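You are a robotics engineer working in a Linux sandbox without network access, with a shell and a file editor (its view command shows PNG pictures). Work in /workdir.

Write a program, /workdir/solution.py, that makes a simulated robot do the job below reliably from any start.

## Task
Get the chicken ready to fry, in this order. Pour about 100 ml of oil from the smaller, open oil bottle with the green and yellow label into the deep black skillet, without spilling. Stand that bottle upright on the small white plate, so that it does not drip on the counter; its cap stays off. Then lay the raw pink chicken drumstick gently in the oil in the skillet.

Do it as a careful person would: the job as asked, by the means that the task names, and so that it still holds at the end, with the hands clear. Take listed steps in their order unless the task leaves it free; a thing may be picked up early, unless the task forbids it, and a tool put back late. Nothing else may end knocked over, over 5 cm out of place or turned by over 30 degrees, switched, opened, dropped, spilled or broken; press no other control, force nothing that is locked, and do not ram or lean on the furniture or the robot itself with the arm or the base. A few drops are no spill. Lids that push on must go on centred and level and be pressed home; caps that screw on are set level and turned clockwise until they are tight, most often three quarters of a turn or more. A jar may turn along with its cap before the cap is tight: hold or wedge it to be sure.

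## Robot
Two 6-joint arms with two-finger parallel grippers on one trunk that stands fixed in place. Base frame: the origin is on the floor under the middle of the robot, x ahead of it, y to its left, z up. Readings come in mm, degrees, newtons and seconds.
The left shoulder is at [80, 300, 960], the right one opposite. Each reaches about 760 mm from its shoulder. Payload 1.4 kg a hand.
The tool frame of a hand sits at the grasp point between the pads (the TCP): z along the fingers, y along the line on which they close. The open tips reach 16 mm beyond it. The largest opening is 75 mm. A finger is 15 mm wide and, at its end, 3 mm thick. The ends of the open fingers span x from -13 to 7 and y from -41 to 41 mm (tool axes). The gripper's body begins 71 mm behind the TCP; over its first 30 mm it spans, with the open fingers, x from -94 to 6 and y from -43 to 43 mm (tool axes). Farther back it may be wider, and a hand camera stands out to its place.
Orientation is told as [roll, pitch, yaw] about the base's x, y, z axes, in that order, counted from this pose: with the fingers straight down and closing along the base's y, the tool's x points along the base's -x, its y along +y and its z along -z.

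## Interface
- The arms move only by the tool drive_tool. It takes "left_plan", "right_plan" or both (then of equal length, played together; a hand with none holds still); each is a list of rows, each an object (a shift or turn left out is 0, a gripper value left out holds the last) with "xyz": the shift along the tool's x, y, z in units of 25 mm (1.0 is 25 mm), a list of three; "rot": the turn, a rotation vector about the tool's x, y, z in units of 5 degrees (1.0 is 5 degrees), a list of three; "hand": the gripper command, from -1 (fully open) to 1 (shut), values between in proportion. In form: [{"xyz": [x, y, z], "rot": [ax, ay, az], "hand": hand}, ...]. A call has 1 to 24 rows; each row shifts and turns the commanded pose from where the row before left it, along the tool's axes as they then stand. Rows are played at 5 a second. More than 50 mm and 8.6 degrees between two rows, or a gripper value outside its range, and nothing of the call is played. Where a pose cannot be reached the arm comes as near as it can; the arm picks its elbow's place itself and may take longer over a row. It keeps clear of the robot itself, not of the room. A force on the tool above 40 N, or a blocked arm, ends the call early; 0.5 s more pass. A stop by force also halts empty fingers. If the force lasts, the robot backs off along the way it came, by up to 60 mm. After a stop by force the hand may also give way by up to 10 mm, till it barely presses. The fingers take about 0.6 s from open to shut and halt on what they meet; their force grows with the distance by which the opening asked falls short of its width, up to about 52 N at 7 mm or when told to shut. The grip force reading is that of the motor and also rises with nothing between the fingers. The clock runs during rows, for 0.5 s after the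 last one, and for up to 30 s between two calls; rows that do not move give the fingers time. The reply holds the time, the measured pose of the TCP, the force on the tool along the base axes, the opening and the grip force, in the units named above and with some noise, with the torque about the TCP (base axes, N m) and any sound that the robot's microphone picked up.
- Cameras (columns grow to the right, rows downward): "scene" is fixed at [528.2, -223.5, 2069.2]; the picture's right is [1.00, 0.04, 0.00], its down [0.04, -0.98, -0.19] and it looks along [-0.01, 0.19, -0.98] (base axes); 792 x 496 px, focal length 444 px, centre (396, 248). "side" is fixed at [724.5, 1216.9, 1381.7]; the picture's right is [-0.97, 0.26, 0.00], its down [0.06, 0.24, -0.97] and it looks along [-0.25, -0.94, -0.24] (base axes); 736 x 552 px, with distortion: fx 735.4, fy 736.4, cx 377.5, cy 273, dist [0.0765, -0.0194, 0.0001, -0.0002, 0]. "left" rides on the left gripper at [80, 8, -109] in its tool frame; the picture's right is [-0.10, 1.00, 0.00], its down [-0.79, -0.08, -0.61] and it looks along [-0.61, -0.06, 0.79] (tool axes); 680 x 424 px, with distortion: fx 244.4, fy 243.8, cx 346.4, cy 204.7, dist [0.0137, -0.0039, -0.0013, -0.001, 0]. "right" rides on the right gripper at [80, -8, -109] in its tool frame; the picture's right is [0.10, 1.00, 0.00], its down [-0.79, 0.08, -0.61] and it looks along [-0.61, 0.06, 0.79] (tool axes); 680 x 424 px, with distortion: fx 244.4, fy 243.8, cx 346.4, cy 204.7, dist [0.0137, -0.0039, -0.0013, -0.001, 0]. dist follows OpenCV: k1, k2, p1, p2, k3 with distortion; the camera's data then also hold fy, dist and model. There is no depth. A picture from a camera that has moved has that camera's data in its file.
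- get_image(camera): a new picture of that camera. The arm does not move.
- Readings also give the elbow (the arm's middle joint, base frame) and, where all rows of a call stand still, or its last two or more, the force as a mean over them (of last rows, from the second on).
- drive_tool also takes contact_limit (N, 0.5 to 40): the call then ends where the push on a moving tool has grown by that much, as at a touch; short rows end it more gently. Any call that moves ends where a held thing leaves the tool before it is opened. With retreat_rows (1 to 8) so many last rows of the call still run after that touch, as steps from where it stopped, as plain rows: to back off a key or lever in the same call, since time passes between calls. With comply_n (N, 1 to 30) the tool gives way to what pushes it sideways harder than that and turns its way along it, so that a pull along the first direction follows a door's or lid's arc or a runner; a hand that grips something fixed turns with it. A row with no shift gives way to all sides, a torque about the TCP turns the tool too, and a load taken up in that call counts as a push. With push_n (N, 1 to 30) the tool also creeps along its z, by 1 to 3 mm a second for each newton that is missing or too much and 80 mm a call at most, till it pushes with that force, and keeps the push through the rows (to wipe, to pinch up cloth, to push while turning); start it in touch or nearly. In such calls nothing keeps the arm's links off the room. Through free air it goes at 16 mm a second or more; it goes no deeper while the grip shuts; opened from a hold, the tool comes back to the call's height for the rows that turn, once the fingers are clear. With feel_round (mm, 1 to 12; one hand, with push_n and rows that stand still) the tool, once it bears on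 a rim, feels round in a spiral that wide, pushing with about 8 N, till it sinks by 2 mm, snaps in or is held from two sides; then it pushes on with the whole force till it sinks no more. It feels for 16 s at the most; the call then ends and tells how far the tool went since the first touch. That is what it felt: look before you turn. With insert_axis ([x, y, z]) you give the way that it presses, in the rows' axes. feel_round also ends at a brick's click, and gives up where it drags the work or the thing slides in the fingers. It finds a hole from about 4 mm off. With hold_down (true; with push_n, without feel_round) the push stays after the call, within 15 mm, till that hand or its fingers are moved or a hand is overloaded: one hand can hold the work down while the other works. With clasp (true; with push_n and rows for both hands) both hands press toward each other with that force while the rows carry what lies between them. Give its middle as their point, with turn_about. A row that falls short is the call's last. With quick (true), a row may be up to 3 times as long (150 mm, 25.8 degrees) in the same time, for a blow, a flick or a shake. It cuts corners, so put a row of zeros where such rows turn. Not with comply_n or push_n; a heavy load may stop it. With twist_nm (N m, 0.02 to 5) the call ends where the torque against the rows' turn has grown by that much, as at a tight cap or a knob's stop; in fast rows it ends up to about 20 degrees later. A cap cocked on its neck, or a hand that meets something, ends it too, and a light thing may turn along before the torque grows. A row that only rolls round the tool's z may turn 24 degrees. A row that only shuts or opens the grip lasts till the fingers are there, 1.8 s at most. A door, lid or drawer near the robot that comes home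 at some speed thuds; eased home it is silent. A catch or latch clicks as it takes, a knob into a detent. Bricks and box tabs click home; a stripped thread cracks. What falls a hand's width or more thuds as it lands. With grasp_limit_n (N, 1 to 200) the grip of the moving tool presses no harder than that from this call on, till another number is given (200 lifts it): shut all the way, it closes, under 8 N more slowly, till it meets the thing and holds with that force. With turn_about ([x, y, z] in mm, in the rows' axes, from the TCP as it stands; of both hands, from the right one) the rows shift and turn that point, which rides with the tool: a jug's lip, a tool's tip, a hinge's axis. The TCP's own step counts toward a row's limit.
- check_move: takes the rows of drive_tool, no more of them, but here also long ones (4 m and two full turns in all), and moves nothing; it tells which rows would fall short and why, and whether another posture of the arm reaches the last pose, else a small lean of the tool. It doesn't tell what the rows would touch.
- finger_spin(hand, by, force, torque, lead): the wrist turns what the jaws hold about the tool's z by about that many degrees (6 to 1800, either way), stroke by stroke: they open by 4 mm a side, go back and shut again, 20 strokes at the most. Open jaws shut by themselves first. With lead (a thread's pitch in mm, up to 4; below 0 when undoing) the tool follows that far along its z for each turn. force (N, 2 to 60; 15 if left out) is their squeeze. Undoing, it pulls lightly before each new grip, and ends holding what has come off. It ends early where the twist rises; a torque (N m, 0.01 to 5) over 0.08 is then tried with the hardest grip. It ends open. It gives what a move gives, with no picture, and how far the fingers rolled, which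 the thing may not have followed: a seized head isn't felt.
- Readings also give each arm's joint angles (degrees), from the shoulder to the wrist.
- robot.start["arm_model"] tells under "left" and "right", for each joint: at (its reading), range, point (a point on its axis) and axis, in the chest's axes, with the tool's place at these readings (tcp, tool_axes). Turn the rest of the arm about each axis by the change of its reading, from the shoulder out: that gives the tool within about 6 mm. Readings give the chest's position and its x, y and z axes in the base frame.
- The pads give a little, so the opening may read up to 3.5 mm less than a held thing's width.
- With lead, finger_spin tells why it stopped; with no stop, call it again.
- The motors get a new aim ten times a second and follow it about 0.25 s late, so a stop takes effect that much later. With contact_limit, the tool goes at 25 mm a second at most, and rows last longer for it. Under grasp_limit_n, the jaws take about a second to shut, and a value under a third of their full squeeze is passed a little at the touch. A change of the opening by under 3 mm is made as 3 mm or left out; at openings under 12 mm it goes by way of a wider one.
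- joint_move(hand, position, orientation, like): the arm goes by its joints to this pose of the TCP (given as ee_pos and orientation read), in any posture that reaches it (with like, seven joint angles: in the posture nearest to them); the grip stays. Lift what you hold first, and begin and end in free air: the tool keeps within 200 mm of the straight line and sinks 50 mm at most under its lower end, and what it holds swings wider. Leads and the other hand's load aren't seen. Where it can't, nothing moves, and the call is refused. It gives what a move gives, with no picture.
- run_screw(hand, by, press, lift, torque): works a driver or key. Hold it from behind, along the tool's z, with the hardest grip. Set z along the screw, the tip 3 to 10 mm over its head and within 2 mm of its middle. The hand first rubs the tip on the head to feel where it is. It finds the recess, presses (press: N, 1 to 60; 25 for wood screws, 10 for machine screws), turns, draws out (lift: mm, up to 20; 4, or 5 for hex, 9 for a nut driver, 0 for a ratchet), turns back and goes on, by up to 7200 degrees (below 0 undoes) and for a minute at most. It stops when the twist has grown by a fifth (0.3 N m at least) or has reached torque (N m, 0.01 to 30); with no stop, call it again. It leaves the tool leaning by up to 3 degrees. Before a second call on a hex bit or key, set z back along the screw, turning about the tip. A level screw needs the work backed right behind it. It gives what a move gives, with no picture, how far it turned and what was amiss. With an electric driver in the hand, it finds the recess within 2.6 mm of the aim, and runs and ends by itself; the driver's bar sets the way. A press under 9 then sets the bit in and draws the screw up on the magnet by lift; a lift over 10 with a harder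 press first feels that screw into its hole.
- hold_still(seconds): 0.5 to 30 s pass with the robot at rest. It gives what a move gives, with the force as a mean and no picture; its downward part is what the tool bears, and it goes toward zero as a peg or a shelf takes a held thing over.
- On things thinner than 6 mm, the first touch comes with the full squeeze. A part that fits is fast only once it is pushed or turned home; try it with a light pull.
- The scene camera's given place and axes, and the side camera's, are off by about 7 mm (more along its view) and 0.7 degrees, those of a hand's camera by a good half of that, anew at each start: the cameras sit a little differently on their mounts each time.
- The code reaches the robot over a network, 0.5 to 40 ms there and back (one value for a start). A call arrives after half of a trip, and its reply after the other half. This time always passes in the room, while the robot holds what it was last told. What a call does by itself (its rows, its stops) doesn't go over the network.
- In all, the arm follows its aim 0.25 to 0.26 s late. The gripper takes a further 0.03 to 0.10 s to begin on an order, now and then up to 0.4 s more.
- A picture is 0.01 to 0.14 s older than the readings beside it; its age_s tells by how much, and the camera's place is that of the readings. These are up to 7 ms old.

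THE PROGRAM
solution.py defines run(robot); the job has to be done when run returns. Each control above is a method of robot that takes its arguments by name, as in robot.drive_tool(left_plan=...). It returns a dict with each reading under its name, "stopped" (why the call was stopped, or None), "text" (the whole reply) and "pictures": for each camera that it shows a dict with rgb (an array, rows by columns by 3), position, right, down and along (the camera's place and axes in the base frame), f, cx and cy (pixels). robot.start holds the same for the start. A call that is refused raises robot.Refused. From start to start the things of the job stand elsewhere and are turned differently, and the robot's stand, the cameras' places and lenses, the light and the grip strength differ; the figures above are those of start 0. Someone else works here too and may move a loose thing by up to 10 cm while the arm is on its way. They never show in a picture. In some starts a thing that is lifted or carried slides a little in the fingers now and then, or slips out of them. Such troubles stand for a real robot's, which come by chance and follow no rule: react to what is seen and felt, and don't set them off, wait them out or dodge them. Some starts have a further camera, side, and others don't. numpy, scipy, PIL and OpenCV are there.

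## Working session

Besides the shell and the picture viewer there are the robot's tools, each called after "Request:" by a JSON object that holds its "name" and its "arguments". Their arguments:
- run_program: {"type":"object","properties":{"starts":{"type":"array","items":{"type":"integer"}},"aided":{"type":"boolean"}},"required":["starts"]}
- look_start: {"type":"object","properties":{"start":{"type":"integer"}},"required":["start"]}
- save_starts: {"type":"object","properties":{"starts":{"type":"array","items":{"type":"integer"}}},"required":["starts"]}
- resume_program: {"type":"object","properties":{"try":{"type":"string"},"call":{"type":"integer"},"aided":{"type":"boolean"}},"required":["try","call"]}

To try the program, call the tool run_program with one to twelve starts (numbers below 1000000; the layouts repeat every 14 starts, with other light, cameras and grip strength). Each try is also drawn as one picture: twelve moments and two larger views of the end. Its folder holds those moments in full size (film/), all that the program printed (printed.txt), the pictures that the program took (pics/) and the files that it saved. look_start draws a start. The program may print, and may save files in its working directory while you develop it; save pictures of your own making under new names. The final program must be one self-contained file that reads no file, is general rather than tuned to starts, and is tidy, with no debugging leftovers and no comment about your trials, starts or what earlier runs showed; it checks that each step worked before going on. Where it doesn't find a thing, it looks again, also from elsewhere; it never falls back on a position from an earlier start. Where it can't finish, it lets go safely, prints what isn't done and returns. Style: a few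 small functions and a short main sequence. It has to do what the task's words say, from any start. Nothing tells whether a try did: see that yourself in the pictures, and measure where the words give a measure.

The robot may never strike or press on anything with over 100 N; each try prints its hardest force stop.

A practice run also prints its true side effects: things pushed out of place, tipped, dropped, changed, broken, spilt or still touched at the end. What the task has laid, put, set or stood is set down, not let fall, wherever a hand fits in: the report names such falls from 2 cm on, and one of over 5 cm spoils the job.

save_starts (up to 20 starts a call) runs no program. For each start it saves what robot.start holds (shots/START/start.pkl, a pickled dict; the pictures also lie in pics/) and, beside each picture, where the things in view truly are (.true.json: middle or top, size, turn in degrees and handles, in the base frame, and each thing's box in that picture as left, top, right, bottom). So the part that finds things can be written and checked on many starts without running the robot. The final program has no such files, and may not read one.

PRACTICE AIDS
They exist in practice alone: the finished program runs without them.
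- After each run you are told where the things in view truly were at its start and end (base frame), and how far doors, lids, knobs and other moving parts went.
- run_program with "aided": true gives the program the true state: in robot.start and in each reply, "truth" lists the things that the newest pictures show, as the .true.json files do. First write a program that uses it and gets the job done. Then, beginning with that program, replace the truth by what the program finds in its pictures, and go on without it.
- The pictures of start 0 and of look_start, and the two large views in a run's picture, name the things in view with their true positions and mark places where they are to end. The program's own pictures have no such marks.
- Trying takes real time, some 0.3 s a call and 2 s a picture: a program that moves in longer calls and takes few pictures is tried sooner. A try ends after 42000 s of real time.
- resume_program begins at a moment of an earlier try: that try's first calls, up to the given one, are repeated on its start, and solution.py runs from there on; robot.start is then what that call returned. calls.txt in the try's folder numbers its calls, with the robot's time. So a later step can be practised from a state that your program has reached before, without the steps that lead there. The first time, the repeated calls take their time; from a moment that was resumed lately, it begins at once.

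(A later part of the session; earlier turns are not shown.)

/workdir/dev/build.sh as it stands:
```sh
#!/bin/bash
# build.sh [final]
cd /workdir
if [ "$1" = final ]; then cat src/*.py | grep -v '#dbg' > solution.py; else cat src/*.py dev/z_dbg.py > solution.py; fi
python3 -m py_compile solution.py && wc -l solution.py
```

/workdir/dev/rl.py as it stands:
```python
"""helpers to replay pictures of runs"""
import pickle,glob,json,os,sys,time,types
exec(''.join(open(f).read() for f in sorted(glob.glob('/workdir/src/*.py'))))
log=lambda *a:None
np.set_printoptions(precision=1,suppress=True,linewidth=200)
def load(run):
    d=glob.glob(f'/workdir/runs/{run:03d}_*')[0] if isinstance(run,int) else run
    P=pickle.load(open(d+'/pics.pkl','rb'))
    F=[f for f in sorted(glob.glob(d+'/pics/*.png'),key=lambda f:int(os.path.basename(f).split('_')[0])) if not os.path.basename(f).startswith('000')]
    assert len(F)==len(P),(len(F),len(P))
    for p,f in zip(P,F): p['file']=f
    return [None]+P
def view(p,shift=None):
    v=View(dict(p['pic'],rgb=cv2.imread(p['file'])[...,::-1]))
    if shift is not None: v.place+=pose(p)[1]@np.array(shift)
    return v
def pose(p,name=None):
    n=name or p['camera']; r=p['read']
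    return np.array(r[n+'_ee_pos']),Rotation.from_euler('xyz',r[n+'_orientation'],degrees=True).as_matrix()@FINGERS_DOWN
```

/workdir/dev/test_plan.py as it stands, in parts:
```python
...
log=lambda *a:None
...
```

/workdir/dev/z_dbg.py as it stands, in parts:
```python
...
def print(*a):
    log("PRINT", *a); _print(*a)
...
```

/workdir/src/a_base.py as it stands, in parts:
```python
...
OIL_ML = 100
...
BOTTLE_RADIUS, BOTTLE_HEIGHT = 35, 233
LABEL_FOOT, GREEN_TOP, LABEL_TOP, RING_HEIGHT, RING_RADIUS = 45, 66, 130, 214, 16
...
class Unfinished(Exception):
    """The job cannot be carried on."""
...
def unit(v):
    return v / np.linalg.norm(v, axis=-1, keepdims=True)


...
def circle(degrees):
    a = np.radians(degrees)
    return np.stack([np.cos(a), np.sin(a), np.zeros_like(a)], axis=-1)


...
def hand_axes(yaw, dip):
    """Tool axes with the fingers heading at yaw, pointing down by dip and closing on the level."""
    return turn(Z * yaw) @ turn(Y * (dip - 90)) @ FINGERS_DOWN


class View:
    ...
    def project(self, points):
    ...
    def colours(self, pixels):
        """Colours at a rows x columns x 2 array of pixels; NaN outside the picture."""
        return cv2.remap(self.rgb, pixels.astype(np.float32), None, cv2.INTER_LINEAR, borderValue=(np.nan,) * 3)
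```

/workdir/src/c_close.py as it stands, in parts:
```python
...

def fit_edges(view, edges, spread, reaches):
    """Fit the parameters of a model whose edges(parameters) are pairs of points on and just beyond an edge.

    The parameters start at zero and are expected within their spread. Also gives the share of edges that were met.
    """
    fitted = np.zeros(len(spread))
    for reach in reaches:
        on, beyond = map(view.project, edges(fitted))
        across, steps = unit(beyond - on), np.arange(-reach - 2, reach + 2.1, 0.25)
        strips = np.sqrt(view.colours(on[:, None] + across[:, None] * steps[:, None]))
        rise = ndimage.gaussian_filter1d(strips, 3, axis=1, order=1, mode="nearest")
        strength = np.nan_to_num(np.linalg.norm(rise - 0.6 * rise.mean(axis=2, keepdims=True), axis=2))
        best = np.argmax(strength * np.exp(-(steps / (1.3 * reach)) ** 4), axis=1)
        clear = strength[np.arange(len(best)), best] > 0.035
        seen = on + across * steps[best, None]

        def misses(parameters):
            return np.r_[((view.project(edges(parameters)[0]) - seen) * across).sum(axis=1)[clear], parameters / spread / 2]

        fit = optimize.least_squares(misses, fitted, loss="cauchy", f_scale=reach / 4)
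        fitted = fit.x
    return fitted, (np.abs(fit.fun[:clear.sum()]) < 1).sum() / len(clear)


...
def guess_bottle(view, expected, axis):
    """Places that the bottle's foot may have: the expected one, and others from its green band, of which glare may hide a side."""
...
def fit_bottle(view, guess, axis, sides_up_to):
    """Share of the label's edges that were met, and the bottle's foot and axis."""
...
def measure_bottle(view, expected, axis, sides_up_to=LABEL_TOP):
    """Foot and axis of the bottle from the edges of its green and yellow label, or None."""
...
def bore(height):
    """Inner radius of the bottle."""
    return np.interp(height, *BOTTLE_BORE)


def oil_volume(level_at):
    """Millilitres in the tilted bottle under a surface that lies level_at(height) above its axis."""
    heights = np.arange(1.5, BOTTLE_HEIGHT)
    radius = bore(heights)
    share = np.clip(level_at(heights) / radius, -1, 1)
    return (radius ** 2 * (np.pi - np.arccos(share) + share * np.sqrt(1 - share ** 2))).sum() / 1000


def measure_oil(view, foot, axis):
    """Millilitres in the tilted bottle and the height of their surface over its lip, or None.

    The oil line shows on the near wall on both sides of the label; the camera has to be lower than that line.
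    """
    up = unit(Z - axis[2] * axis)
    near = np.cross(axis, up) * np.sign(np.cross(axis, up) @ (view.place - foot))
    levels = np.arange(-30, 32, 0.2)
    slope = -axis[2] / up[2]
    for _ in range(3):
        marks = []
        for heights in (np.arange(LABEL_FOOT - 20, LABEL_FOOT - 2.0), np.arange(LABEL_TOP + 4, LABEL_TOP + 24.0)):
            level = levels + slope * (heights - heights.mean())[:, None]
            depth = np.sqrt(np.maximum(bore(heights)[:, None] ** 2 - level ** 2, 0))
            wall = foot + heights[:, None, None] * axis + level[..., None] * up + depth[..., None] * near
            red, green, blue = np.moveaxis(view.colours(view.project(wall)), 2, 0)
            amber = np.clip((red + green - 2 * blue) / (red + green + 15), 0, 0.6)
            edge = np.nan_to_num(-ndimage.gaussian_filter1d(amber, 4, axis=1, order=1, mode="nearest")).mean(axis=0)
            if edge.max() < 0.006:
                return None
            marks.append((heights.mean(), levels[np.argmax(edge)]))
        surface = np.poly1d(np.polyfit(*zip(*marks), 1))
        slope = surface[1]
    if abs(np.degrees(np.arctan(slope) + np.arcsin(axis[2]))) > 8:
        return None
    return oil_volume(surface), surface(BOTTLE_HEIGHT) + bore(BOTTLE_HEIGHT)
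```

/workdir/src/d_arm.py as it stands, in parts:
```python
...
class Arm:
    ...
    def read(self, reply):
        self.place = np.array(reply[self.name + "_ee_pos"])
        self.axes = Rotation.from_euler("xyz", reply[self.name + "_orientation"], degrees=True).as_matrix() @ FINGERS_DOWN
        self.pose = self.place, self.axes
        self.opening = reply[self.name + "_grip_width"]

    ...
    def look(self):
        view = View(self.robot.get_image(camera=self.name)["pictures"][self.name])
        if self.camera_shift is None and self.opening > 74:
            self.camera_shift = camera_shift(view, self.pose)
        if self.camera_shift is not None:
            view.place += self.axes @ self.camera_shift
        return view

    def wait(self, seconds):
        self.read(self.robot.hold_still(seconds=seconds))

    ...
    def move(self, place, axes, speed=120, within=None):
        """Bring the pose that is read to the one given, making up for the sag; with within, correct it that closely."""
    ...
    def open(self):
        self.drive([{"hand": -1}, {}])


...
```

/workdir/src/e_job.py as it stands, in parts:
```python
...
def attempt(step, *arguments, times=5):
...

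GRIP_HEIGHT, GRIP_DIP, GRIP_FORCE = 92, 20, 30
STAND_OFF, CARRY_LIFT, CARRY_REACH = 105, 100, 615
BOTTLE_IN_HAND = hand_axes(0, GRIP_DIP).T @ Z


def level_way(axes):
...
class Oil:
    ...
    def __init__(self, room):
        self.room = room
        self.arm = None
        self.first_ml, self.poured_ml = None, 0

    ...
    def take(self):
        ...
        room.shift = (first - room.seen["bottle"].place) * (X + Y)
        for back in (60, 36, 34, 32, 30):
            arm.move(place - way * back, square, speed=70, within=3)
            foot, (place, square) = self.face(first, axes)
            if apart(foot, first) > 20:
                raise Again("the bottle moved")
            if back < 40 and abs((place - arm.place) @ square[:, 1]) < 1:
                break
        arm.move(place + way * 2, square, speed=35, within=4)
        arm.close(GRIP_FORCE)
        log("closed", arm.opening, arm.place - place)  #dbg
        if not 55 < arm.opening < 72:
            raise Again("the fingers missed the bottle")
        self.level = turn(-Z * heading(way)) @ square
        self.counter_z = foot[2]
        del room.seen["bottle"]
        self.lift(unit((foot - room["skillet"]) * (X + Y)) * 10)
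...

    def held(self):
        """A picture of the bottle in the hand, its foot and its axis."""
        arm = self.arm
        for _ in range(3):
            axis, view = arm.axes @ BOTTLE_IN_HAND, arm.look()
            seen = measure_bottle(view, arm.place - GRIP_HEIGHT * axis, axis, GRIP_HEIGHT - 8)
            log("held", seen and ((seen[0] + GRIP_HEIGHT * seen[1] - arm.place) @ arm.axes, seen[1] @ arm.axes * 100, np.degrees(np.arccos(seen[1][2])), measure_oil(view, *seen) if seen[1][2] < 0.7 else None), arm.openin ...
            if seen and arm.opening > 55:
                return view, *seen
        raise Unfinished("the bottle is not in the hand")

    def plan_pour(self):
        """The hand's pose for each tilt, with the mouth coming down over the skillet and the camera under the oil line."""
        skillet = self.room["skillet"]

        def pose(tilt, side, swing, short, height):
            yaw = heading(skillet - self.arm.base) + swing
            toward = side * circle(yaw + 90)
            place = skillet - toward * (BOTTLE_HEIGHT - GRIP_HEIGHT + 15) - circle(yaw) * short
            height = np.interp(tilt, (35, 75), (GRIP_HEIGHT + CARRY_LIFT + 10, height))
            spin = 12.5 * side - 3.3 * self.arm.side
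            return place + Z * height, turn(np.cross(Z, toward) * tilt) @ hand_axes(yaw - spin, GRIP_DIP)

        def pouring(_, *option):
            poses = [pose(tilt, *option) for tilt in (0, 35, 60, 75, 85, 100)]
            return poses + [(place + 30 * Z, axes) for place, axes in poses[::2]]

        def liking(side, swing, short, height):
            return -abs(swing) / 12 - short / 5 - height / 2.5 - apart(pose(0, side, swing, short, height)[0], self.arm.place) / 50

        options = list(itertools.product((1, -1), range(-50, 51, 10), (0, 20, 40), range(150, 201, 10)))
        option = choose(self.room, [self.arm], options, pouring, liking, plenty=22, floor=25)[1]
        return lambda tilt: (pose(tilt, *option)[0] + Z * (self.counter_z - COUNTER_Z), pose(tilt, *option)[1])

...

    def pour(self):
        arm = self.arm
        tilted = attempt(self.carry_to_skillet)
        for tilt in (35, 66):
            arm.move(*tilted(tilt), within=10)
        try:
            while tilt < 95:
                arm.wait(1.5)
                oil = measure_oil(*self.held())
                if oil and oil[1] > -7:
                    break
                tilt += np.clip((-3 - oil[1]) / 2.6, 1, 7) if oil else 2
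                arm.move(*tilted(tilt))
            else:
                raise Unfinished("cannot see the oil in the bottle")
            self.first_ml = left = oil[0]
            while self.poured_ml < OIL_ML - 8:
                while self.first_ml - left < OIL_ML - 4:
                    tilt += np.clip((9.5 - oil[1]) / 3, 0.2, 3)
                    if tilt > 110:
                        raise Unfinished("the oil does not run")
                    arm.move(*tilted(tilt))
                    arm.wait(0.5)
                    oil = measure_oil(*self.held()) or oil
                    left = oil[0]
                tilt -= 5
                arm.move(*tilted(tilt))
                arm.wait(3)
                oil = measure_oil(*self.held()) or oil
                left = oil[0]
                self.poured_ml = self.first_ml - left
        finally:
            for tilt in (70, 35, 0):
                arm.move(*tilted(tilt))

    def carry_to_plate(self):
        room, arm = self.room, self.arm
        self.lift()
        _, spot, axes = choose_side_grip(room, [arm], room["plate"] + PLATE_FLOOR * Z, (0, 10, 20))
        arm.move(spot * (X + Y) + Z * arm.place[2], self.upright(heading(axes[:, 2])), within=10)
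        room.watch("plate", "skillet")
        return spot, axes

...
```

View /tmp/m.png

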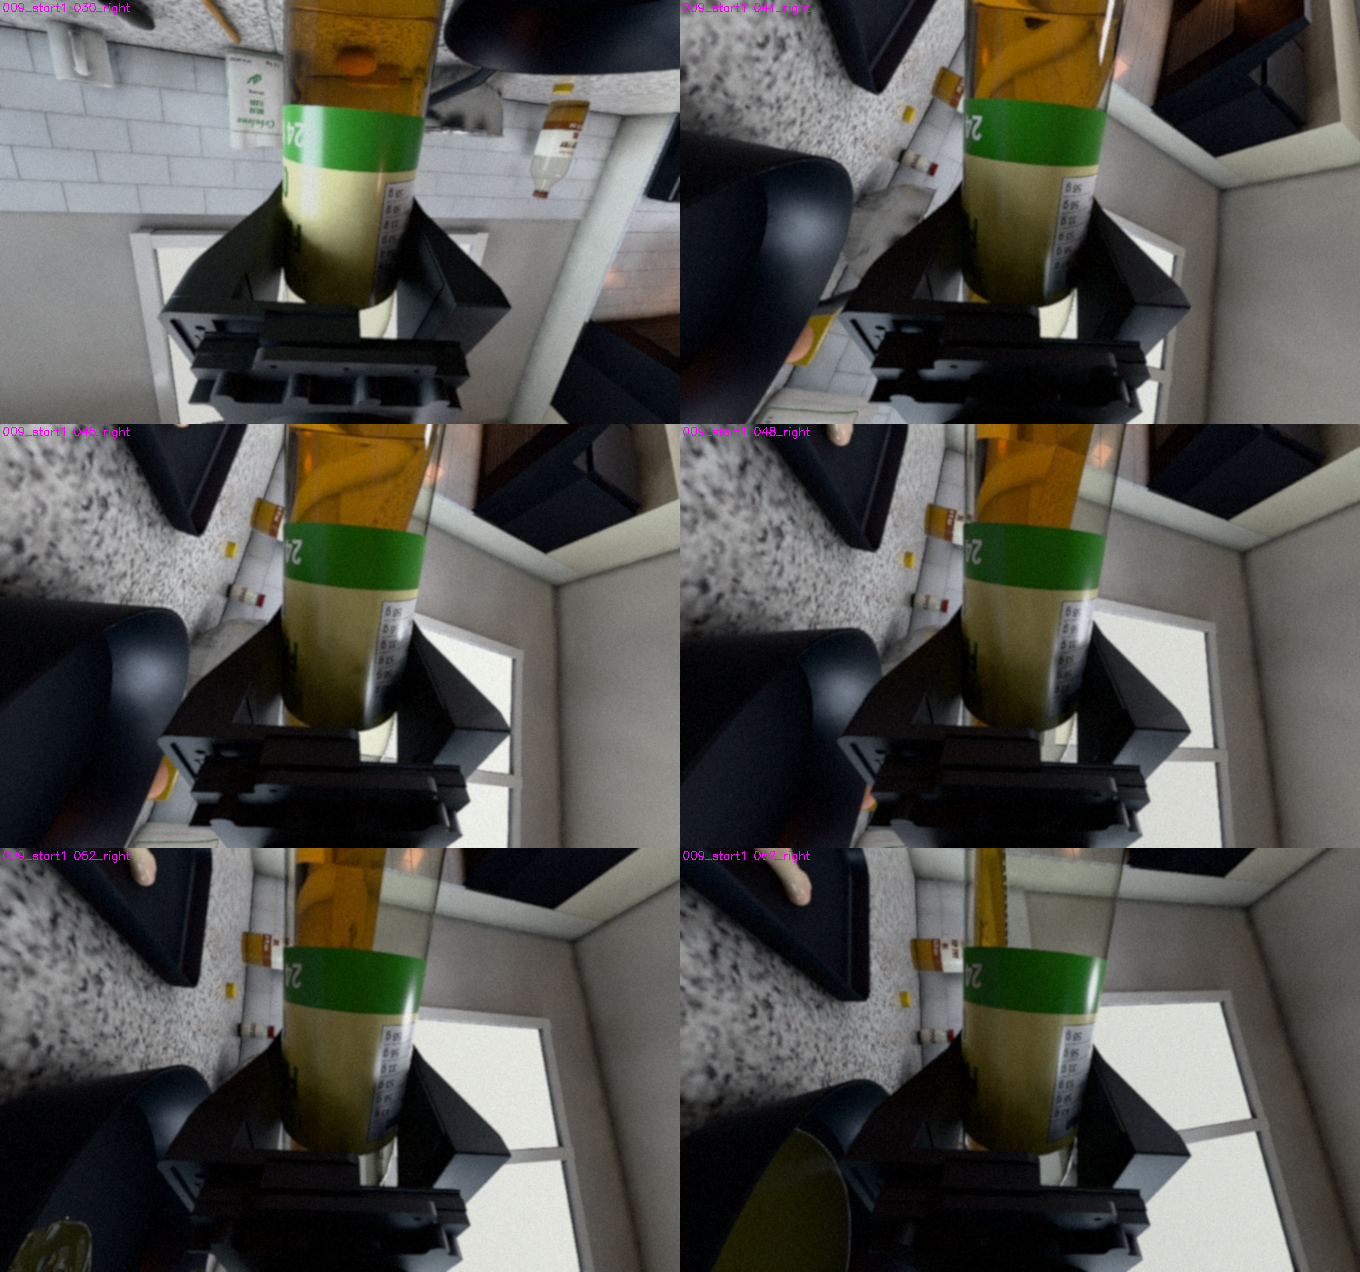

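```bash
cd /workdir && python3 - <<'E'
p='src/c_close.py'; s=open(p).read()
a=s.index("def measure_oil")
s=s[:a]+'''def measure_oil(view, foot, axis, skew):
    """What the tilted bottle holds, or None. Skew is the slope that the camera's error is expected to give the oil line.

    The line shows on the near wall on both sides of the label; the camera has to be lower than that line.
    """
    up = unit(Z - axis[2] * axis)
    near = np.cross(axis, up) * np.sign(np.cross(axis, up) @ (view.place - foot))
    heights, levels = np.r_[10:LABEL_FOOT - 2, LABEL_TOP + 3:170][:, None], np.arange(-29, 29, 0.1)
    depth = np.sqrt(np.maximum(bore(heights) ** 2 - levels ** 2, 0))
    wall = foot + heights[..., None] * axis + levels[:, None] * up + depth[..., None] * near
    red, green, blue = np.moveaxis(view.colours(view.project(wall)), 2, 0)
    amber = np.clip((red + green - 2 * blue) / (red + green + 15), 0, 0.6)
    edge = np.nan_to_num(-ndimage.gaussian_filter1d(amber, 7, axis=1, order=1, mode="nearest"))
    shown = np.isfinite(amber[:, len(levels) // 2])
    skews = np.arange(-8, 8, 0.05)
    slopes = np.tan(np.radians(skews) - np.arcsin(axis[2]))
    score = sum(np.interp(levels + slopes[:, None] * (height - 100), levels, row, 0, 0)
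                for height, row in zip(heights[shown], edge[shown])) / max(shown.sum(), 15)
    score = score * (1 + 0.05 / (1 + (skews[:, None] - skew) ** 2))
    line, level = np.unravel_index(np.argmax(score), score.shape)
    log("oil line", score.max() * 1000, heights[shown][[0, -1]], levels[level])  #dbg
    if score.max() < 0.008:
        return None
    surface = np.poly1d([slopes[line], levels[level] - 100 * slopes[line]])
    return Fill(oil_volume(surface), surface(BOTTLE_HEIGHT) + bore(BOTTLE_HEIGHT), skews[line])


'''
s=s.replace('''def fit_edges(''','''# Millilitres of oil, the height of their surface over the bottle's lip, and the slope that this surface seems to have.
Fill = collections.namedtuple("Fill", "ml head skew")


def fit_edges(''',1)
open(p,'w').write(s)

p='src/e_job.py'; s=open(p).read()
s=s.replace("GRIP_HEIGHT, GRIP_DIP, GRIP_FORCE = 92, 20, 30","GRIP_HEIGHT, GRIP_DIP, GRIP_FORCE = 109, 20, 30")
s=s.replace("BOTTLE_IN_HAND = hand_axes(0, GRIP_DIP).T @ Z\n","BOTTLE_IN_HAND = hand_axes(0, GRIP_DIP).T @ Z\nPALM_EDGE = np.array([6, 0, -59.0])\n")
s=s.replace("arm.move(place + way * 2, square, speed=35, within=4)","arm.move(place - way * 4, square, speed=35, within=3)")
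a=s.index("    def held(self):"); b=s.index("    def plan_pour")
s=s[:a]+'''    def held(self):
        """A picture of the bottle in the hand, its foot and its axis, which lies midway between the fingers."""
        arm = self.arm
        for _ in range(3):
            axis, across, view = arm.axes @ BOTTLE_IN_HAND, arm.axes[:, 1], arm.look()
            view.rgb[round(view.project(arm.place + arm.axes @ PALM_EDGE)[1]):] = np.nan
            seen = measure_bottle(view, arm.place - GRIP_HEIGHT * axis, axis, GRIP_HEIGHT - 12)
            log("held", seen and ((seen[0] + GRIP_HEIGHT * seen[1] - arm.place) @ arm.axes, seen[1] @ arm.axes * 100, np.degrees(np.arccos(seen[1][2]))), arm.opening, arm.place)  #dbg
            if seen and arm.opening > 55:
                foot, axis = seen
                return view, foot - across * ((foot - arm.place) @ across), unit(axis - across * (axis @ across))
        raise Unfinished("the bottle is not in the hand")

    def gauge(self):
        for _ in range(4):
            fill = measure_oil(*self.held(), self.skew)
            log("fill", fill)  #dbg
            if fill:
                self.skew = fill.skew
                return fill
        raise Unfinished("cannot see the oil in the bottle")

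'''+s[b:]
a=s.index("    def pour(self):"); b=s.index("    def carry_to_plate")
s=s[:a]+'''    def pour(self):
        arm = self.arm
        tilted = attempt(self.carry_to_skillet)
        for tilt in (35, 70):
            arm.move(*tilted(tilt), within=10)
        try:
            while True:
                arm.wait(1.5)
                fill = self.gauge()
                if fill.head > -9:
                    break
                tilt += np.clip((-5 - fill.head) / 2.6, 1, 7)
                arm.move(*tilted(tilt))
            self.first_ml = fill.ml
            while self.poured_ml < OIL_ML - 8:
                while self.first_ml - fill.ml < OIL_ML - 4:
                    tilt += np.clip((8 - fill.head) / 3, 0.2, 3)
                    if tilt > 110:
                        raise Unfinished("the oil does not run")
                    arm.move(*tilted(tilt))
                    fill = self.gauge()
                tilt -= 6
                arm.move(*tilted(tilt))
                arm.wait(3)
                fill = self.gauge()
                self.poured_ml = self.first_ml - fill.ml
        finally:
            for tilt in (70, 35, 0):
                arm.move(*tilted(tilt))

'''+s[b:]
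s=s.replace("self.first_ml, self.poured_ml = None, 0","self.first_ml, self.poured_ml, self.skew = None, 0, 0")
open(p,'w').write(s)
E
dev/build.sh;  python3 dev/test_plan.py | cut -c1-150
```

```text
1007 solution.py
0 <18 79/79><19 79/79>| grip r (0, 0) 53 <14 91/61>| pour r (-1, 20, 0, 170) 23 | grip r (0, 0) 61 <11 53/53>| l (50, 0, 0) 26 [-41.  19.  23.] -25<13
1 <19 102/91><18 85/85>| grip r (0, 0) 46 <14 91/62>| pour r (-1, 0, 0, 170) 23 | grip r (0, 0) 61 <11 53/53>| l (50, 0, 0) 26 [-38.  24.  23.] -33<11
2 <18 79/79><19 79/79>| grip r (0, 0) 53 <15 91/62>| pour r (-1, 20, 40, 160) 11 | grip r (0, 0) 61 <12 53/53>| l (45, 12, 0) 16 [-30.  45.  23.] -26<
3 <19 103/91><18 84/84>| grip r (0, 0) 41 <14 91/61>| pour r (-1, 0, 0, 170) 23 | grip r (0, 0) 61 <12 53/53>| l (50, 0, 0) 26 [-37.  25.  23.] -34<11
4 <18 79/79><18 79/79>| grip r (0, 0) 38 <20 91/62>| pour r (-1, 20, 0, 170) 23 | grip r (0, 0) 61 <12 53/53>| l (50, 0, 0) 26 [-41.  19.  23.] -25<13
5 <18 79/79><19 79/79>| grip r (0, 0) 41 <18 91/61>| pour r (-1, 20, 20, 170) 23 | grip r (0, 0) 61 <13 53/52>| l (50, 0, 0) 26 [-42.  16.  23.] -21<1
6 <18 79/79><18 79/79>| grip r (0, 0) 41 <16 91/61>| pour r (-1, 20, 0, 170) 23 | grip r (0, 0) 61 <14 53/53>| l (50, 0, 0) 26 [-41.  19.  23.] -25<14
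7 <18 59/59><19 79/79>| grip r (0, 0) 53 <13 91/61>| pour r (-1, 20, 0, 170) 23 | grip r (0, 0) 61 <13 53/53>| l (50, 0, 0) 18 [-40.  20.  23.] -26<14
8 <18 79/79><18 79/79>| grip r (0, 0) 41 <18 91/62>| pour r (1, -20, 40, 170) 21 | grip r (0, 0) 61 <13 53/53>| l (50, 0, 0) 26 [-42.  16.  23.] -21<1
9 <19 103/91><18 84/84>| grip r (0, 0) 41 <16 91/61>| pour r (-1, 0, 0, 170) 23 | grip r (0, 0) 61 <13 53/52>| l (55, 0, 0) 27 [-40.  21.  23.] -28<11
10 <19 29/29><18 79/79>| grip r (0, 0) 53 <13 91/59>| pour r (-1, 20, 0, 170) 23 | grip r (0, 0) 61 <11 53/53>| l (50, 0, 0) 26 [-40.  20.  23.] -26<1
11 <18 79/79><19 75/64>| grip l (20, 0) 38 <13 91/51>| pour l (1, 0, 0, 170) 23 | grip l (0, 0) 29 <19 53/53>| l (60, 0, 0) 32 [-42. -16.  23.] 20<15 
12 <27 28/28><18 84/84>| grip r (0, 0) 41 <14 91/44>| pour r (-1, 0, 0, 170) 23 | grip r (5, 0) 34 <28 35/27>| r (60, 24, 0) 25 [-31.  44.  23.] 14<21
13 <19 79/79><18 79/79>| grip r (0, 0) 38 <20 91/62>| pour r (-1, 30, 40, 160) 13 | grip r (0, 0) 61 <14 53/53>| l (45, 24, 0) 9 [-29.  46.  23.] -16<
[[ 291.  300. 1129.]] [[ 138.  300. 1215.]
 [ 147.  300. 1078.]
 [-152.  300. 1113.]]
```

Request:
{"name": "run_program", "arguments": {"starts": [1], "aided": true}}

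```text
start 1: the program ran to its end; ended at 148 s after 134 calls; force stops 0; side effects: none; picture: runs/010_start1/film.png
truly, at the start (base frame, mm): oil bottle middle [525.0, -205.0, 1031.0], turned -9.0 degrees; deep skillet middle [641.0, -11.0, 962.0], turned 0.0 degrees; side plate middle [482.0, -403.0, 925.0], turned -167.0 degrees; chicken drumstick middle [482.0, 287.0, 938.0], turned 0.0 degrees; chicken tray middle [500.0, 330.0, 929.0], turned 90.0 degrees; biscuit middle [398.0, 535.0, 931.0]; biscuit middle [517.0, 531.0, 931.0]; right pan cupboard drawer middle [537.0, 320.0, 783.0], slid to 0.0 (shut 0.0, open 360.0); lid middle [500.0, -700.0, 991.0], turned 0.0 degrees; biscuit middle [398.0, 630.0, 931.0]; sour cream tub middle [500.0, -700.0, 954.0], turned 0.0 degrees; right baking cupboard drawer middle [537.0, -458.0, 783.0], slid to 0.0 (shut 0.0, open 360.0); biscuit middle [514.0, 628.0, 931.0]; baking sheet middle [462.0, 678.0, 926.0], turned -1.0 degrees
truly, at the end (base frame, mm): oil bottle middle [480.0, -408.0, 1038.0], turned -31.0 degrees; deep skillet middle [641.0, -11.0, 962.0], turned 0.0 degrees; side plate middle [482.0, -403.0, 925.0], turned -167.0 degrees; chicken drumstick middle [516.0, 19.0, 939.0], turned -34.0 degrees; chicken tray middle [500.0, 331.0, 929.0], turned 90.0 degrees; biscuit middle [398.0, 535.0, 931.0]; biscuit middle [517.0, 531.0, 931.0]; biscuit middle [398.0, 630.0, 931.0]; biscuit middle [514.0, 628.0, 931.0]; right pan cupboard drawer middle [537.0, 320.0, 783.0], slid to 0.0 (shut 0.0, open 360.0); baking sheet middle [462.0, 678.0, 926.0], turned -1.0 degrees; biscuit middle [396.0, 726.0, 931.0]; lid middle [500.0, -700.0, 991.0], turned 0.0 degrees
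truly, parts that move: right pan cupboard drawer slides from 0 (shut) to 360 (open) mm: 0 at the start, 0 to 0 on the way, 0 at the end; right baking cupboard drawer slides from 0 (shut) to 360 (open) mm: 0 at the start, 0 to 0 on the way, 0 at the end; left baking cupboard drawer slides from 0 (shut) to 360 (open) mm: 0 at the start, 0 to 0 on the way, 0 at the end
poured 102.97064832442689
bottle off centre [-1.5 -8.   0. ]
drumstick off centre [-44.154181    42.29204752   0.        ]
```

```bash
cd /workdir; cat runs/010_start1/log.txt | grep -v " met " | cut -c1-130
```

```text
  10.5 p1 grip_on_the_bottle right (0 0) 45.8
  14.8 p4 face [523.3 -207.5 897.8] [2.0 2.5 99.9] [417.6 -228.6 1062.1] [3.7 0.2 1.3]
  17.4 p5 face [523.2 -208.1 899.9] [3.9 3.3 99.9] [468.8 -215.6 1007.2] [3.7 0.2 1.3]
  19.2 p6 face [523.5 -209.3 901.3] [4.1 3.2 99.9] [492.6 -211.1 1009.7] [3.7 0.2 1.3]
  20.0 p7 face [523.7 -210.7 901.5] [4.2 3.0 99.9] [494.2 -212.2 1008.5] [3.7 0.2 1.3]
  20.8 p8 face [524.1 -211.5 901.5] [4.0 2.9 99.9] [497.1 -213.0 1010.9] [3.7 0.2 1.3]
  21.6 p9 face [524.6 -210.5 901.6] [3.7 2.7 99.9] [498.0 -214.6 1010.5] [3.7 0.2 1.3]
  28.0 p9 closed 62.8 [-3.0 -0.5 0.9]
  31.9 p10 held ([-0.7 2.7 3.3] [-93.1 -0.3 -36.4] 2.8) 62.7 [523.9 -217.4 1103.3]
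  31.9 p10 pouring right (-1 0 0 170) 22.7
  46.5 p12 held ([4.3 -1.6 4.6] [-92.2 1.9 -38.6] 69.5) 62.4 [471.2 107.9 1078.2]
  46.5 p12 oil line 18.6 [31.0 150.0] -5.3
  46.5 p12 fill (280.3 -29.7 3.7)
  49.8 p13 held ([3.9 -1.4 4.7] [-92.1 2.1 -39.0] 76.2) 62.4 [472.6 109.0 1069.8]
  49.8 p13 oil line 27.2 [31.0 149.0] -3.6
  49.8 p13 fill (285.2 -15.2 2.1)
  52.8 p14 held ([3.7 1.5 4.4] [-92.0 -0.8 -39.2] 81.5) 62.4 [472.4 108.8 1073.1]
  52.8 p14 oil line 28.2 [31.0 149.0] -2.9
  52.8 p14 fill (287.1 -6.2 1.9)
  53.9 p15 held ([-2.8 0.4 10.4] [-92.4 0.5 -38.3] 84.3) 62.4 [472.5 107.8 1072.2]
  53.9 p15 oil line 23.7 [24.0 151.0] -1.6
  53.9 p15 fill (301.3 6.2 3.1)
  55.0 p16 held ([3.5 -1.4 4.0] [-91.4 2.1 -40.5] 84.2) 62.4 [472.1 108.4 1072.1]
  55.0 p16 oil line 27.9 [31.0 148.0] -2.8
  55.0 p16 fill (285.3 3.7 1.8)
  56.0 p17 held ([4.3 -2.0 4.0] [-92.1 1.9 -38.9] 85.2) 62.4 [473.2 106.8 1070.9]
  56.0 p17 oil line 27.0 [31.0 149.0] -3.2
  56.0 p17 fill (280.4 5.2 1.7)
  57.1 p18 held ([4.2 1.8 4.6] [-92.1 -0.2 -38.9] 87.5) 62.4 [473.3 107.3 1071.2]
  57.1 p18 oil line 28.0 [31.0 149.0] -2.9
  57.1 p18 fill (285.3 9.2 2.2)
  58.1 p19 held ([-2.7 0.4 10.8] [-92.1 0.3 -38.9] 87.2) 62.4 [472.5 108.1 1071.1]
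  58.1 p19 oil line 23.5 [23.0 151.0] -2.8
  58.1 p19 fill (286.2 8.1 1.7)
  59.2 p20 held ([3.4 0.4 14.9] [-94.4 0.5 -32.9] 87.2) 62.4 [472.4 107.7 1073.0]
  59.2 p20 oil line 22.9 [30.0 161.0] -3.4
  59.2 p20 fill (279.1 10.3 2.8)
  60.3 p21 held ([3.8 1.2 4.8] [-92.0 -0.7 -39.3] 88.5) 62.4 [472.4 107.7 1072.8]
  60.3 p21 oil line 27.4 [31.0 149.0] -5.1
  60.3 p21 fill (256.2 7.3 1.6)
  61.3 p22 held ([4.0 1.5 4.9] [-92.3 -0.5 -38.6] 88.4) 62.4 [471.2 108.1 1073.5]
  61.3 p22 oil line 27.8 [31.0 149.0] -5.5
  61.3 p22 fill (250.8 6.2 1.3)
  62.3 p23 held ([3.9 1.3 4.5] [-91.8 -0.9 -39.6] 89.2) 62.4 [471.5 107.8 1074.0]
  62.3 p23 oil line 28.2 [31.0 149.0] -5.9
  62.3 p23 fill (246.1 7.7 1.5)
  63.3 p24 held ([4.0 1.4 4.6] [-92.0 -0.8 -39.2] 89.5) 62.4 [472.3 107.6 1072.3]
  63.3 p24 oil line 27.9 [31.0 149.0] -6.3
  63.3 p24 fill (241.1 8.1 1.6)
  64.3 p25 held ([3.9 1.3 5.0] [-92.3 -0.8 -38.6] 89.5) 62.4 [471.5 108.3 1072.5]
  64.3 p25 oil line 27.7 [31.0 149.0] -7.0
  64.3 p25 fill (232.0 7.5 1.6)
  65.3 p26 held ([3.3 0.9 13.9] [-93.8 2.4 -34.5] 87.8) 62.4 [472.6 108.0 1070.7]
  65.3 p26 oil line 23.5 [30.0 159.0] -6.6
  65.3 p26 fill (238.0 10.2 2.4)
  66.3 p27 held ([3.9 1.3 4.7] [-92.1 -0.5 -38.9] 90.0) 62.4 [472.7 107.9 1070.5]
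  66.3 p27 oil line 27.3 [31.0 149.0] -7.6
  66.3 p27 fill (224.7 8.7 1.7)
  67.4 p28 held ([3.9 1.3 4.9] [-92.1 -0.6 -38.9] 90.1) 62.4 [472.5 108.1 1070.4]
  67.4 p28 oil line 27.9 [31.0 149.0] -8.4
  67.4 p28 fill (214.3 7.7 1.6)
  68.4 p29 held ([3.8 1.2 4.8] [-92.0 -0.7 -39.2] 90.1) 62.4 [472.7 107.8 1070.4]
  68.4 p29 oil line 28.1 [31.0 149.0] -8.9
  68.4 p29 fill (207.9 7.0 1.5)
  69.5 p30 held ([4.3 1.5 5.2] [-92.2 -0.6 -38.8] 90.7) 62.4 [472.3 107.6 1072.1]
  69.5 p30 oil line 28.1 [31.0 150.0] -9.3
  69.5 p30 fill (203.3 8.2 1.5)
  70.5 p31 held ([-2.4 0.1 10.4] [-91.9 -0.6 -39.3] 90.7) 62.4 [472.2 107.6 1072.4]
  70.5 p31 oil line 24.2 [24.0 151.0] -9.3
  70.5 p31 fill (203.3 8.2 1.5)
  71.6 p32 held ([3.8 1.5 4.9] [-92.1 -0.5 -38.9] 91.2) 62.4 [471.3 107.6 1075.7]
  71.6 p32 oil line 27.9 [31.0 149.0] -10.8
  71.6 p32 fill (184.8 8.0 1.5)
  76.4 p33 held ([3.8 -1.2 4.6] [-91.5 2.0 -40.2] 84.3) 62.4 [471.6 108.0 1061.6]
  76.4 p33 oil line 27.9 [31.0 149.0] -11.0
  76.4 p33 fill (184.1 -4.5 1.8)
  82.2 p33 PRINT poured 103.0
  83.3 p33 grip_on_the_bottle right (0 0) 61.3
  92.0 p35 held ([7.2 1.8 5.2] [-93.3 -1.4 -35.9] 2.4) 62.3 [477.7 -405.4 1116.2]
  98.6 p35 down [-2.1 -0.4 -0.5] [0.0 0.0 -4.0]
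 101.7 p36 face [478.3 -408.8 909.0] [5.6 2.0 99.8] [481.2 -406.1 1026.4] [3.7 0.2 1.3]
 109.8 p37 PRINT bottle off centre [-1.5 -8.0 0.0]
 114.0 p39 sight [480.0 295.8 915.0] 1.3 55.9 [472.1 295.6 944.6] [460.5 292.1 1033.1]
 115.0 p40 sight [470.6 297.0 915.0] 1.3 52.9 [470.9 297.0 944.4] [469.8 293.6 1018.3]
 122.3 p40 grip 46.0 [473.3 297.4 948.4]
 125.8 p41 grip 46.0 [472.7 297.6 1039.5]
 136.8 p43 down [-0.7 -1.9 3.5] [0.0 0.0 -4.0]
 148.3 p44 PRINT drumstick off centre [-44.2 42.3 0.0]
```

View /workdir/runs/010_start1/film.png

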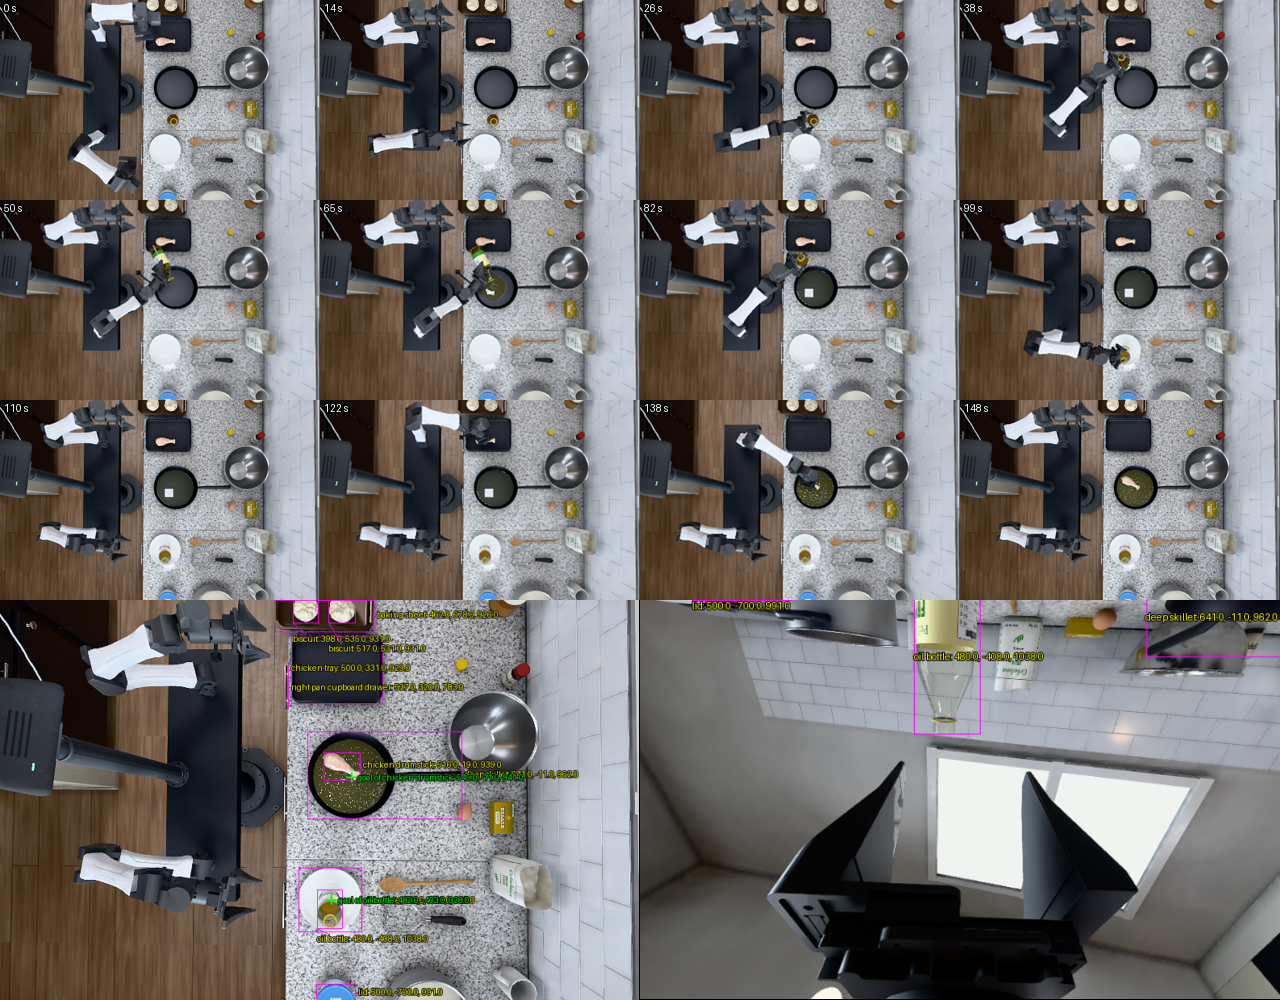

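```bash
cd /workdir && cat >> dev/rl.py <<'E'
def overlay(p,v,foot,axis,box=(250,0,470,330),k=3,lines=()):
    im=cv2.imread(p['file']); im=(255*(im/255.)**0.7).astype(np.uint8)
    im=cv2.resize(im[box[1]:box[3],box[0]:box[2]],None,fx=k,fy=k,interpolation=cv2.INTER_CUBIC)
    side=np.cross(axis,v.place-foot); fr=np.array([np.cross(unit(side),axis),unit(side),axis]); g=np.degrees(np.arccos(35/np.linalg.norm(side)))
    pts=[35*circle(a)+h*Z for a in (-g,g) for h in range(0,160,3)]+[35*circle(a)+h*Z for a in np.arange(-g,g,6) for h in (LABEL_FOOT,GREEN_TOP,LABEL_TOP)]
    def dots(P,c):
        for u in v.project(P):
            cv2.circle(im,(int(round((u[0]+.5-box[0])*k)),int(round((u[1]+.5-box[1])*k))),1,c,-1)
    dots(foot+np.array(pts)@fr,(0,0,255))
    for L in lines: dots(L,(255,0,0))
    return im
E
cat > /tmp/a.py <<'E'
exec(open('/workdir/dev/rl.py').read())
P=load(10); ims=[]
for i in (13,14,15):
    v=view(P[i],[3.7,.2,1.3]); p,R=pose(P[i]); axis=R@BOTTLE_IN_HAND
    v.rgb[round(v.project(p+R@PALM_EDGE)[1]):]=np.nan
    for g in guess_bottle(v,p-GRIP_HEIGHT*axis,axis):
        m,(f,a)=fit_bottle(v,g,axis,97); print(i,(g+109*axis-p)@R,round(m,2),(f+109*a-p)@R,a@R*100)
    f,a=measure_bottle(v,p-GRIP_HEIGHT*axis,axis,97)
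    ims.append(overlay(P[i],v,f,a,k=2.6))
cv2.imwrite('/tmp/m.png',np.hstack(ims))
E
python3 /tmp/a.py
```

```text
13 [-0. -0. -0.] 0.66 [-2.5  0.4 10.6] [-92.6  -0.  -37.7]
13 [ 2.7  0.6 18.5] 0.59 [ 3.2  0.5 14.4] [-94.1   0.5 -33.8]
13 [5.7 3.7 1.8] 0.66 [4.1 1.6 4.8] [-92.4  -0.6 -38.2]
13 [ 5.6 -4.4  2.2] 0.7 [ 3.9 -1.4  4.6] [-92.    2.1 -39. ]
14 [0. 0. 0.] 0.66 [-2.7  0.3 10.4] [-92.6   0.  -37.8]
14 [ 2.5  0.6 18.4] 0.63 [ 3.   0.6 14.4] [-94.1   0.9 -33.9]
14 [5.5 3.7 1.7] 0.69 [3.7 1.5 4.5] [-92.   -0.7 -39.2]
14 [ 5.4 -4.4  2.2] 0.69 [ 3.6 -1.5  4.6] [-92.    2.  -39.2]
15 [0. 0. 0.] 0.64 [-2.6  0.3 10.4] [-92.6   0.1 -37.8]
15 [ 2.7  0.5 18.3] 0.63 [ 3.   0.8 14.4] [-93.8   2.1 -34.5]
15 [5.7 3.6 1.8] 0.65 [3.9 1.5 4.8] [-92.2  -0.3 -38.7]
15 [ 5.5 -4.5  2.2] 0.67 [ 3.5 -1.4  4.3] [-91.4   1.9 -40.6]
```

View /tmp/m.png

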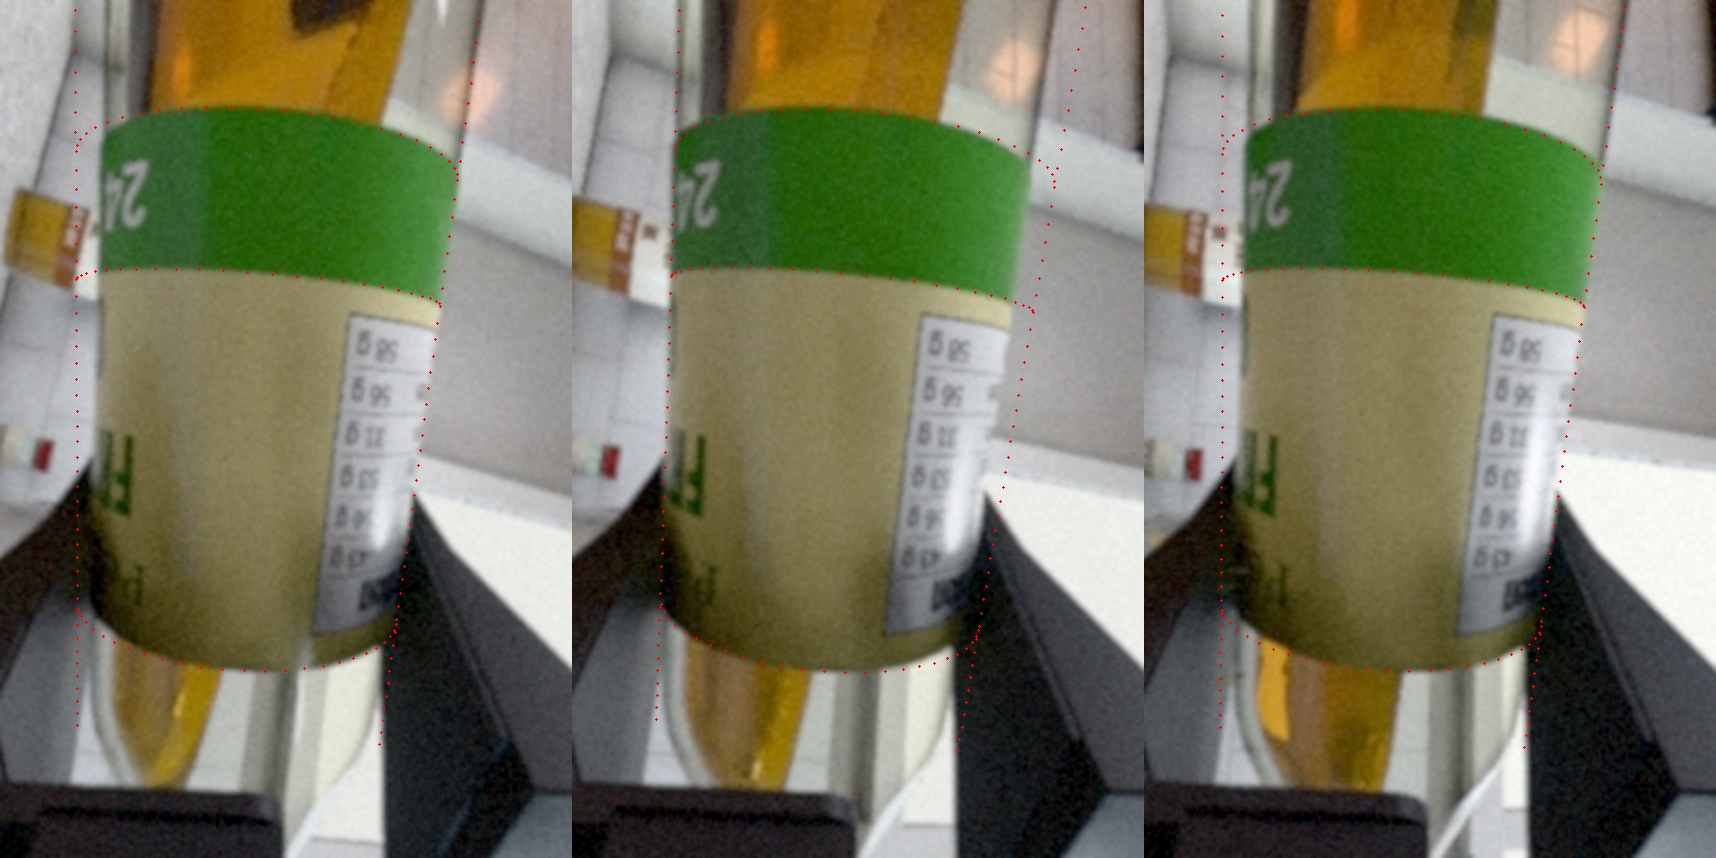

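```bash
cd /workdir && cat > /tmp/a.py <<'E'
exec(open('/workdir/dev/rl.py').read())
P=load(10)
for r in (32,32.5,33,33.5,34):
    BOTTLE_RADIUS=r; out=[]
    for i in (4,5,6,9,10,13,14,22,33):
        v=view(P[i],[3.7,.2,1.3]); p,R=pose(P[i]); axis=R@BOTTLE_IN_HAND
        if i>9:
            v.rgb[round(v.project(p+R@PALM_EDGE)[1]):]=np.nan
            m,(f,a)=fit_bottle(v,p-GRIP_HEIGHT*axis+R@[4,0,4.5],axis,97); d=(f+109*a-p)@R
        else: m,(f,a)=fit_bottle(v,np.array([525,-208,900.]),Z,130); d=f
        out.append('%.2f'%m+(str(d) if r==33 else ''))
    print(r,*out)
BOTTLE_RADIUS=33
ims=[]
for run,i in ((8,5),(8,6),(10,5),(10,36)):
    P=load(run); v=view(P[i],[3.7,.2,1.3]); f,a=measure_bottle(v,np.array([525,-208,900.] if i<30 else [478,-408,909.]),Z)
    s=unit(np.cross(a,v.place-f)); h=np.arange(245,-15,-.3); y=np.arange(-45,45,.3)
    im=np.nan_to_num(v.colours(v.project(f+h[:,None,None]*a+y[:,None]*s)))[...,::-1].astype(np.uint8).copy()
    for hh in range(0,241,10):
        r=int((245-hh)/.3); cv2.line(im,(0,r),(8,r),(0,0,255)); 
        if hh%20==0: cv2.putText(im,str(hh),(8,r+4),0,.35,(0,0,255))
        for yy in (-30,-20,-10,0,10,20,30): cv2.circle(im,(int((yy+45)/.3),r),1,(255,0,0),-1)
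    ims.append(im)
cv2.imwrite('/tmp/m.png',np.hstack(ims))
E
python3 /tmp/a.py
```

```text
32 0.64 0.75 0.69 0.66 0.86 0.91 0.88 0.91 0.86
32.5 0.72 0.77 0.71 0.73 0.84 0.93 0.95 0.94 0.92
33 0.78[ 520.8 -206.1  897.8] 0.81[ 520.7 -207.2  899.9] 0.73[ 520.5 -208.6  901.5] 0.76[ 521.9 -210.   901.6] 0.80[-0.7  0.   1.8] 0.89[4.6 0.  3.3] 0.87[ 4.3 -0.   3.1] 0.86[ 4.6 -0.   2.8] 0.89[ 4.7 -0.   3. ]
33.5 0.81 0.83 0.73 0.72 0.77 0.77 0.84 0.77 0.80
34 0.81 0.89 0.77 0.70 0.71 0.73 0.75 0.74 0.79
```

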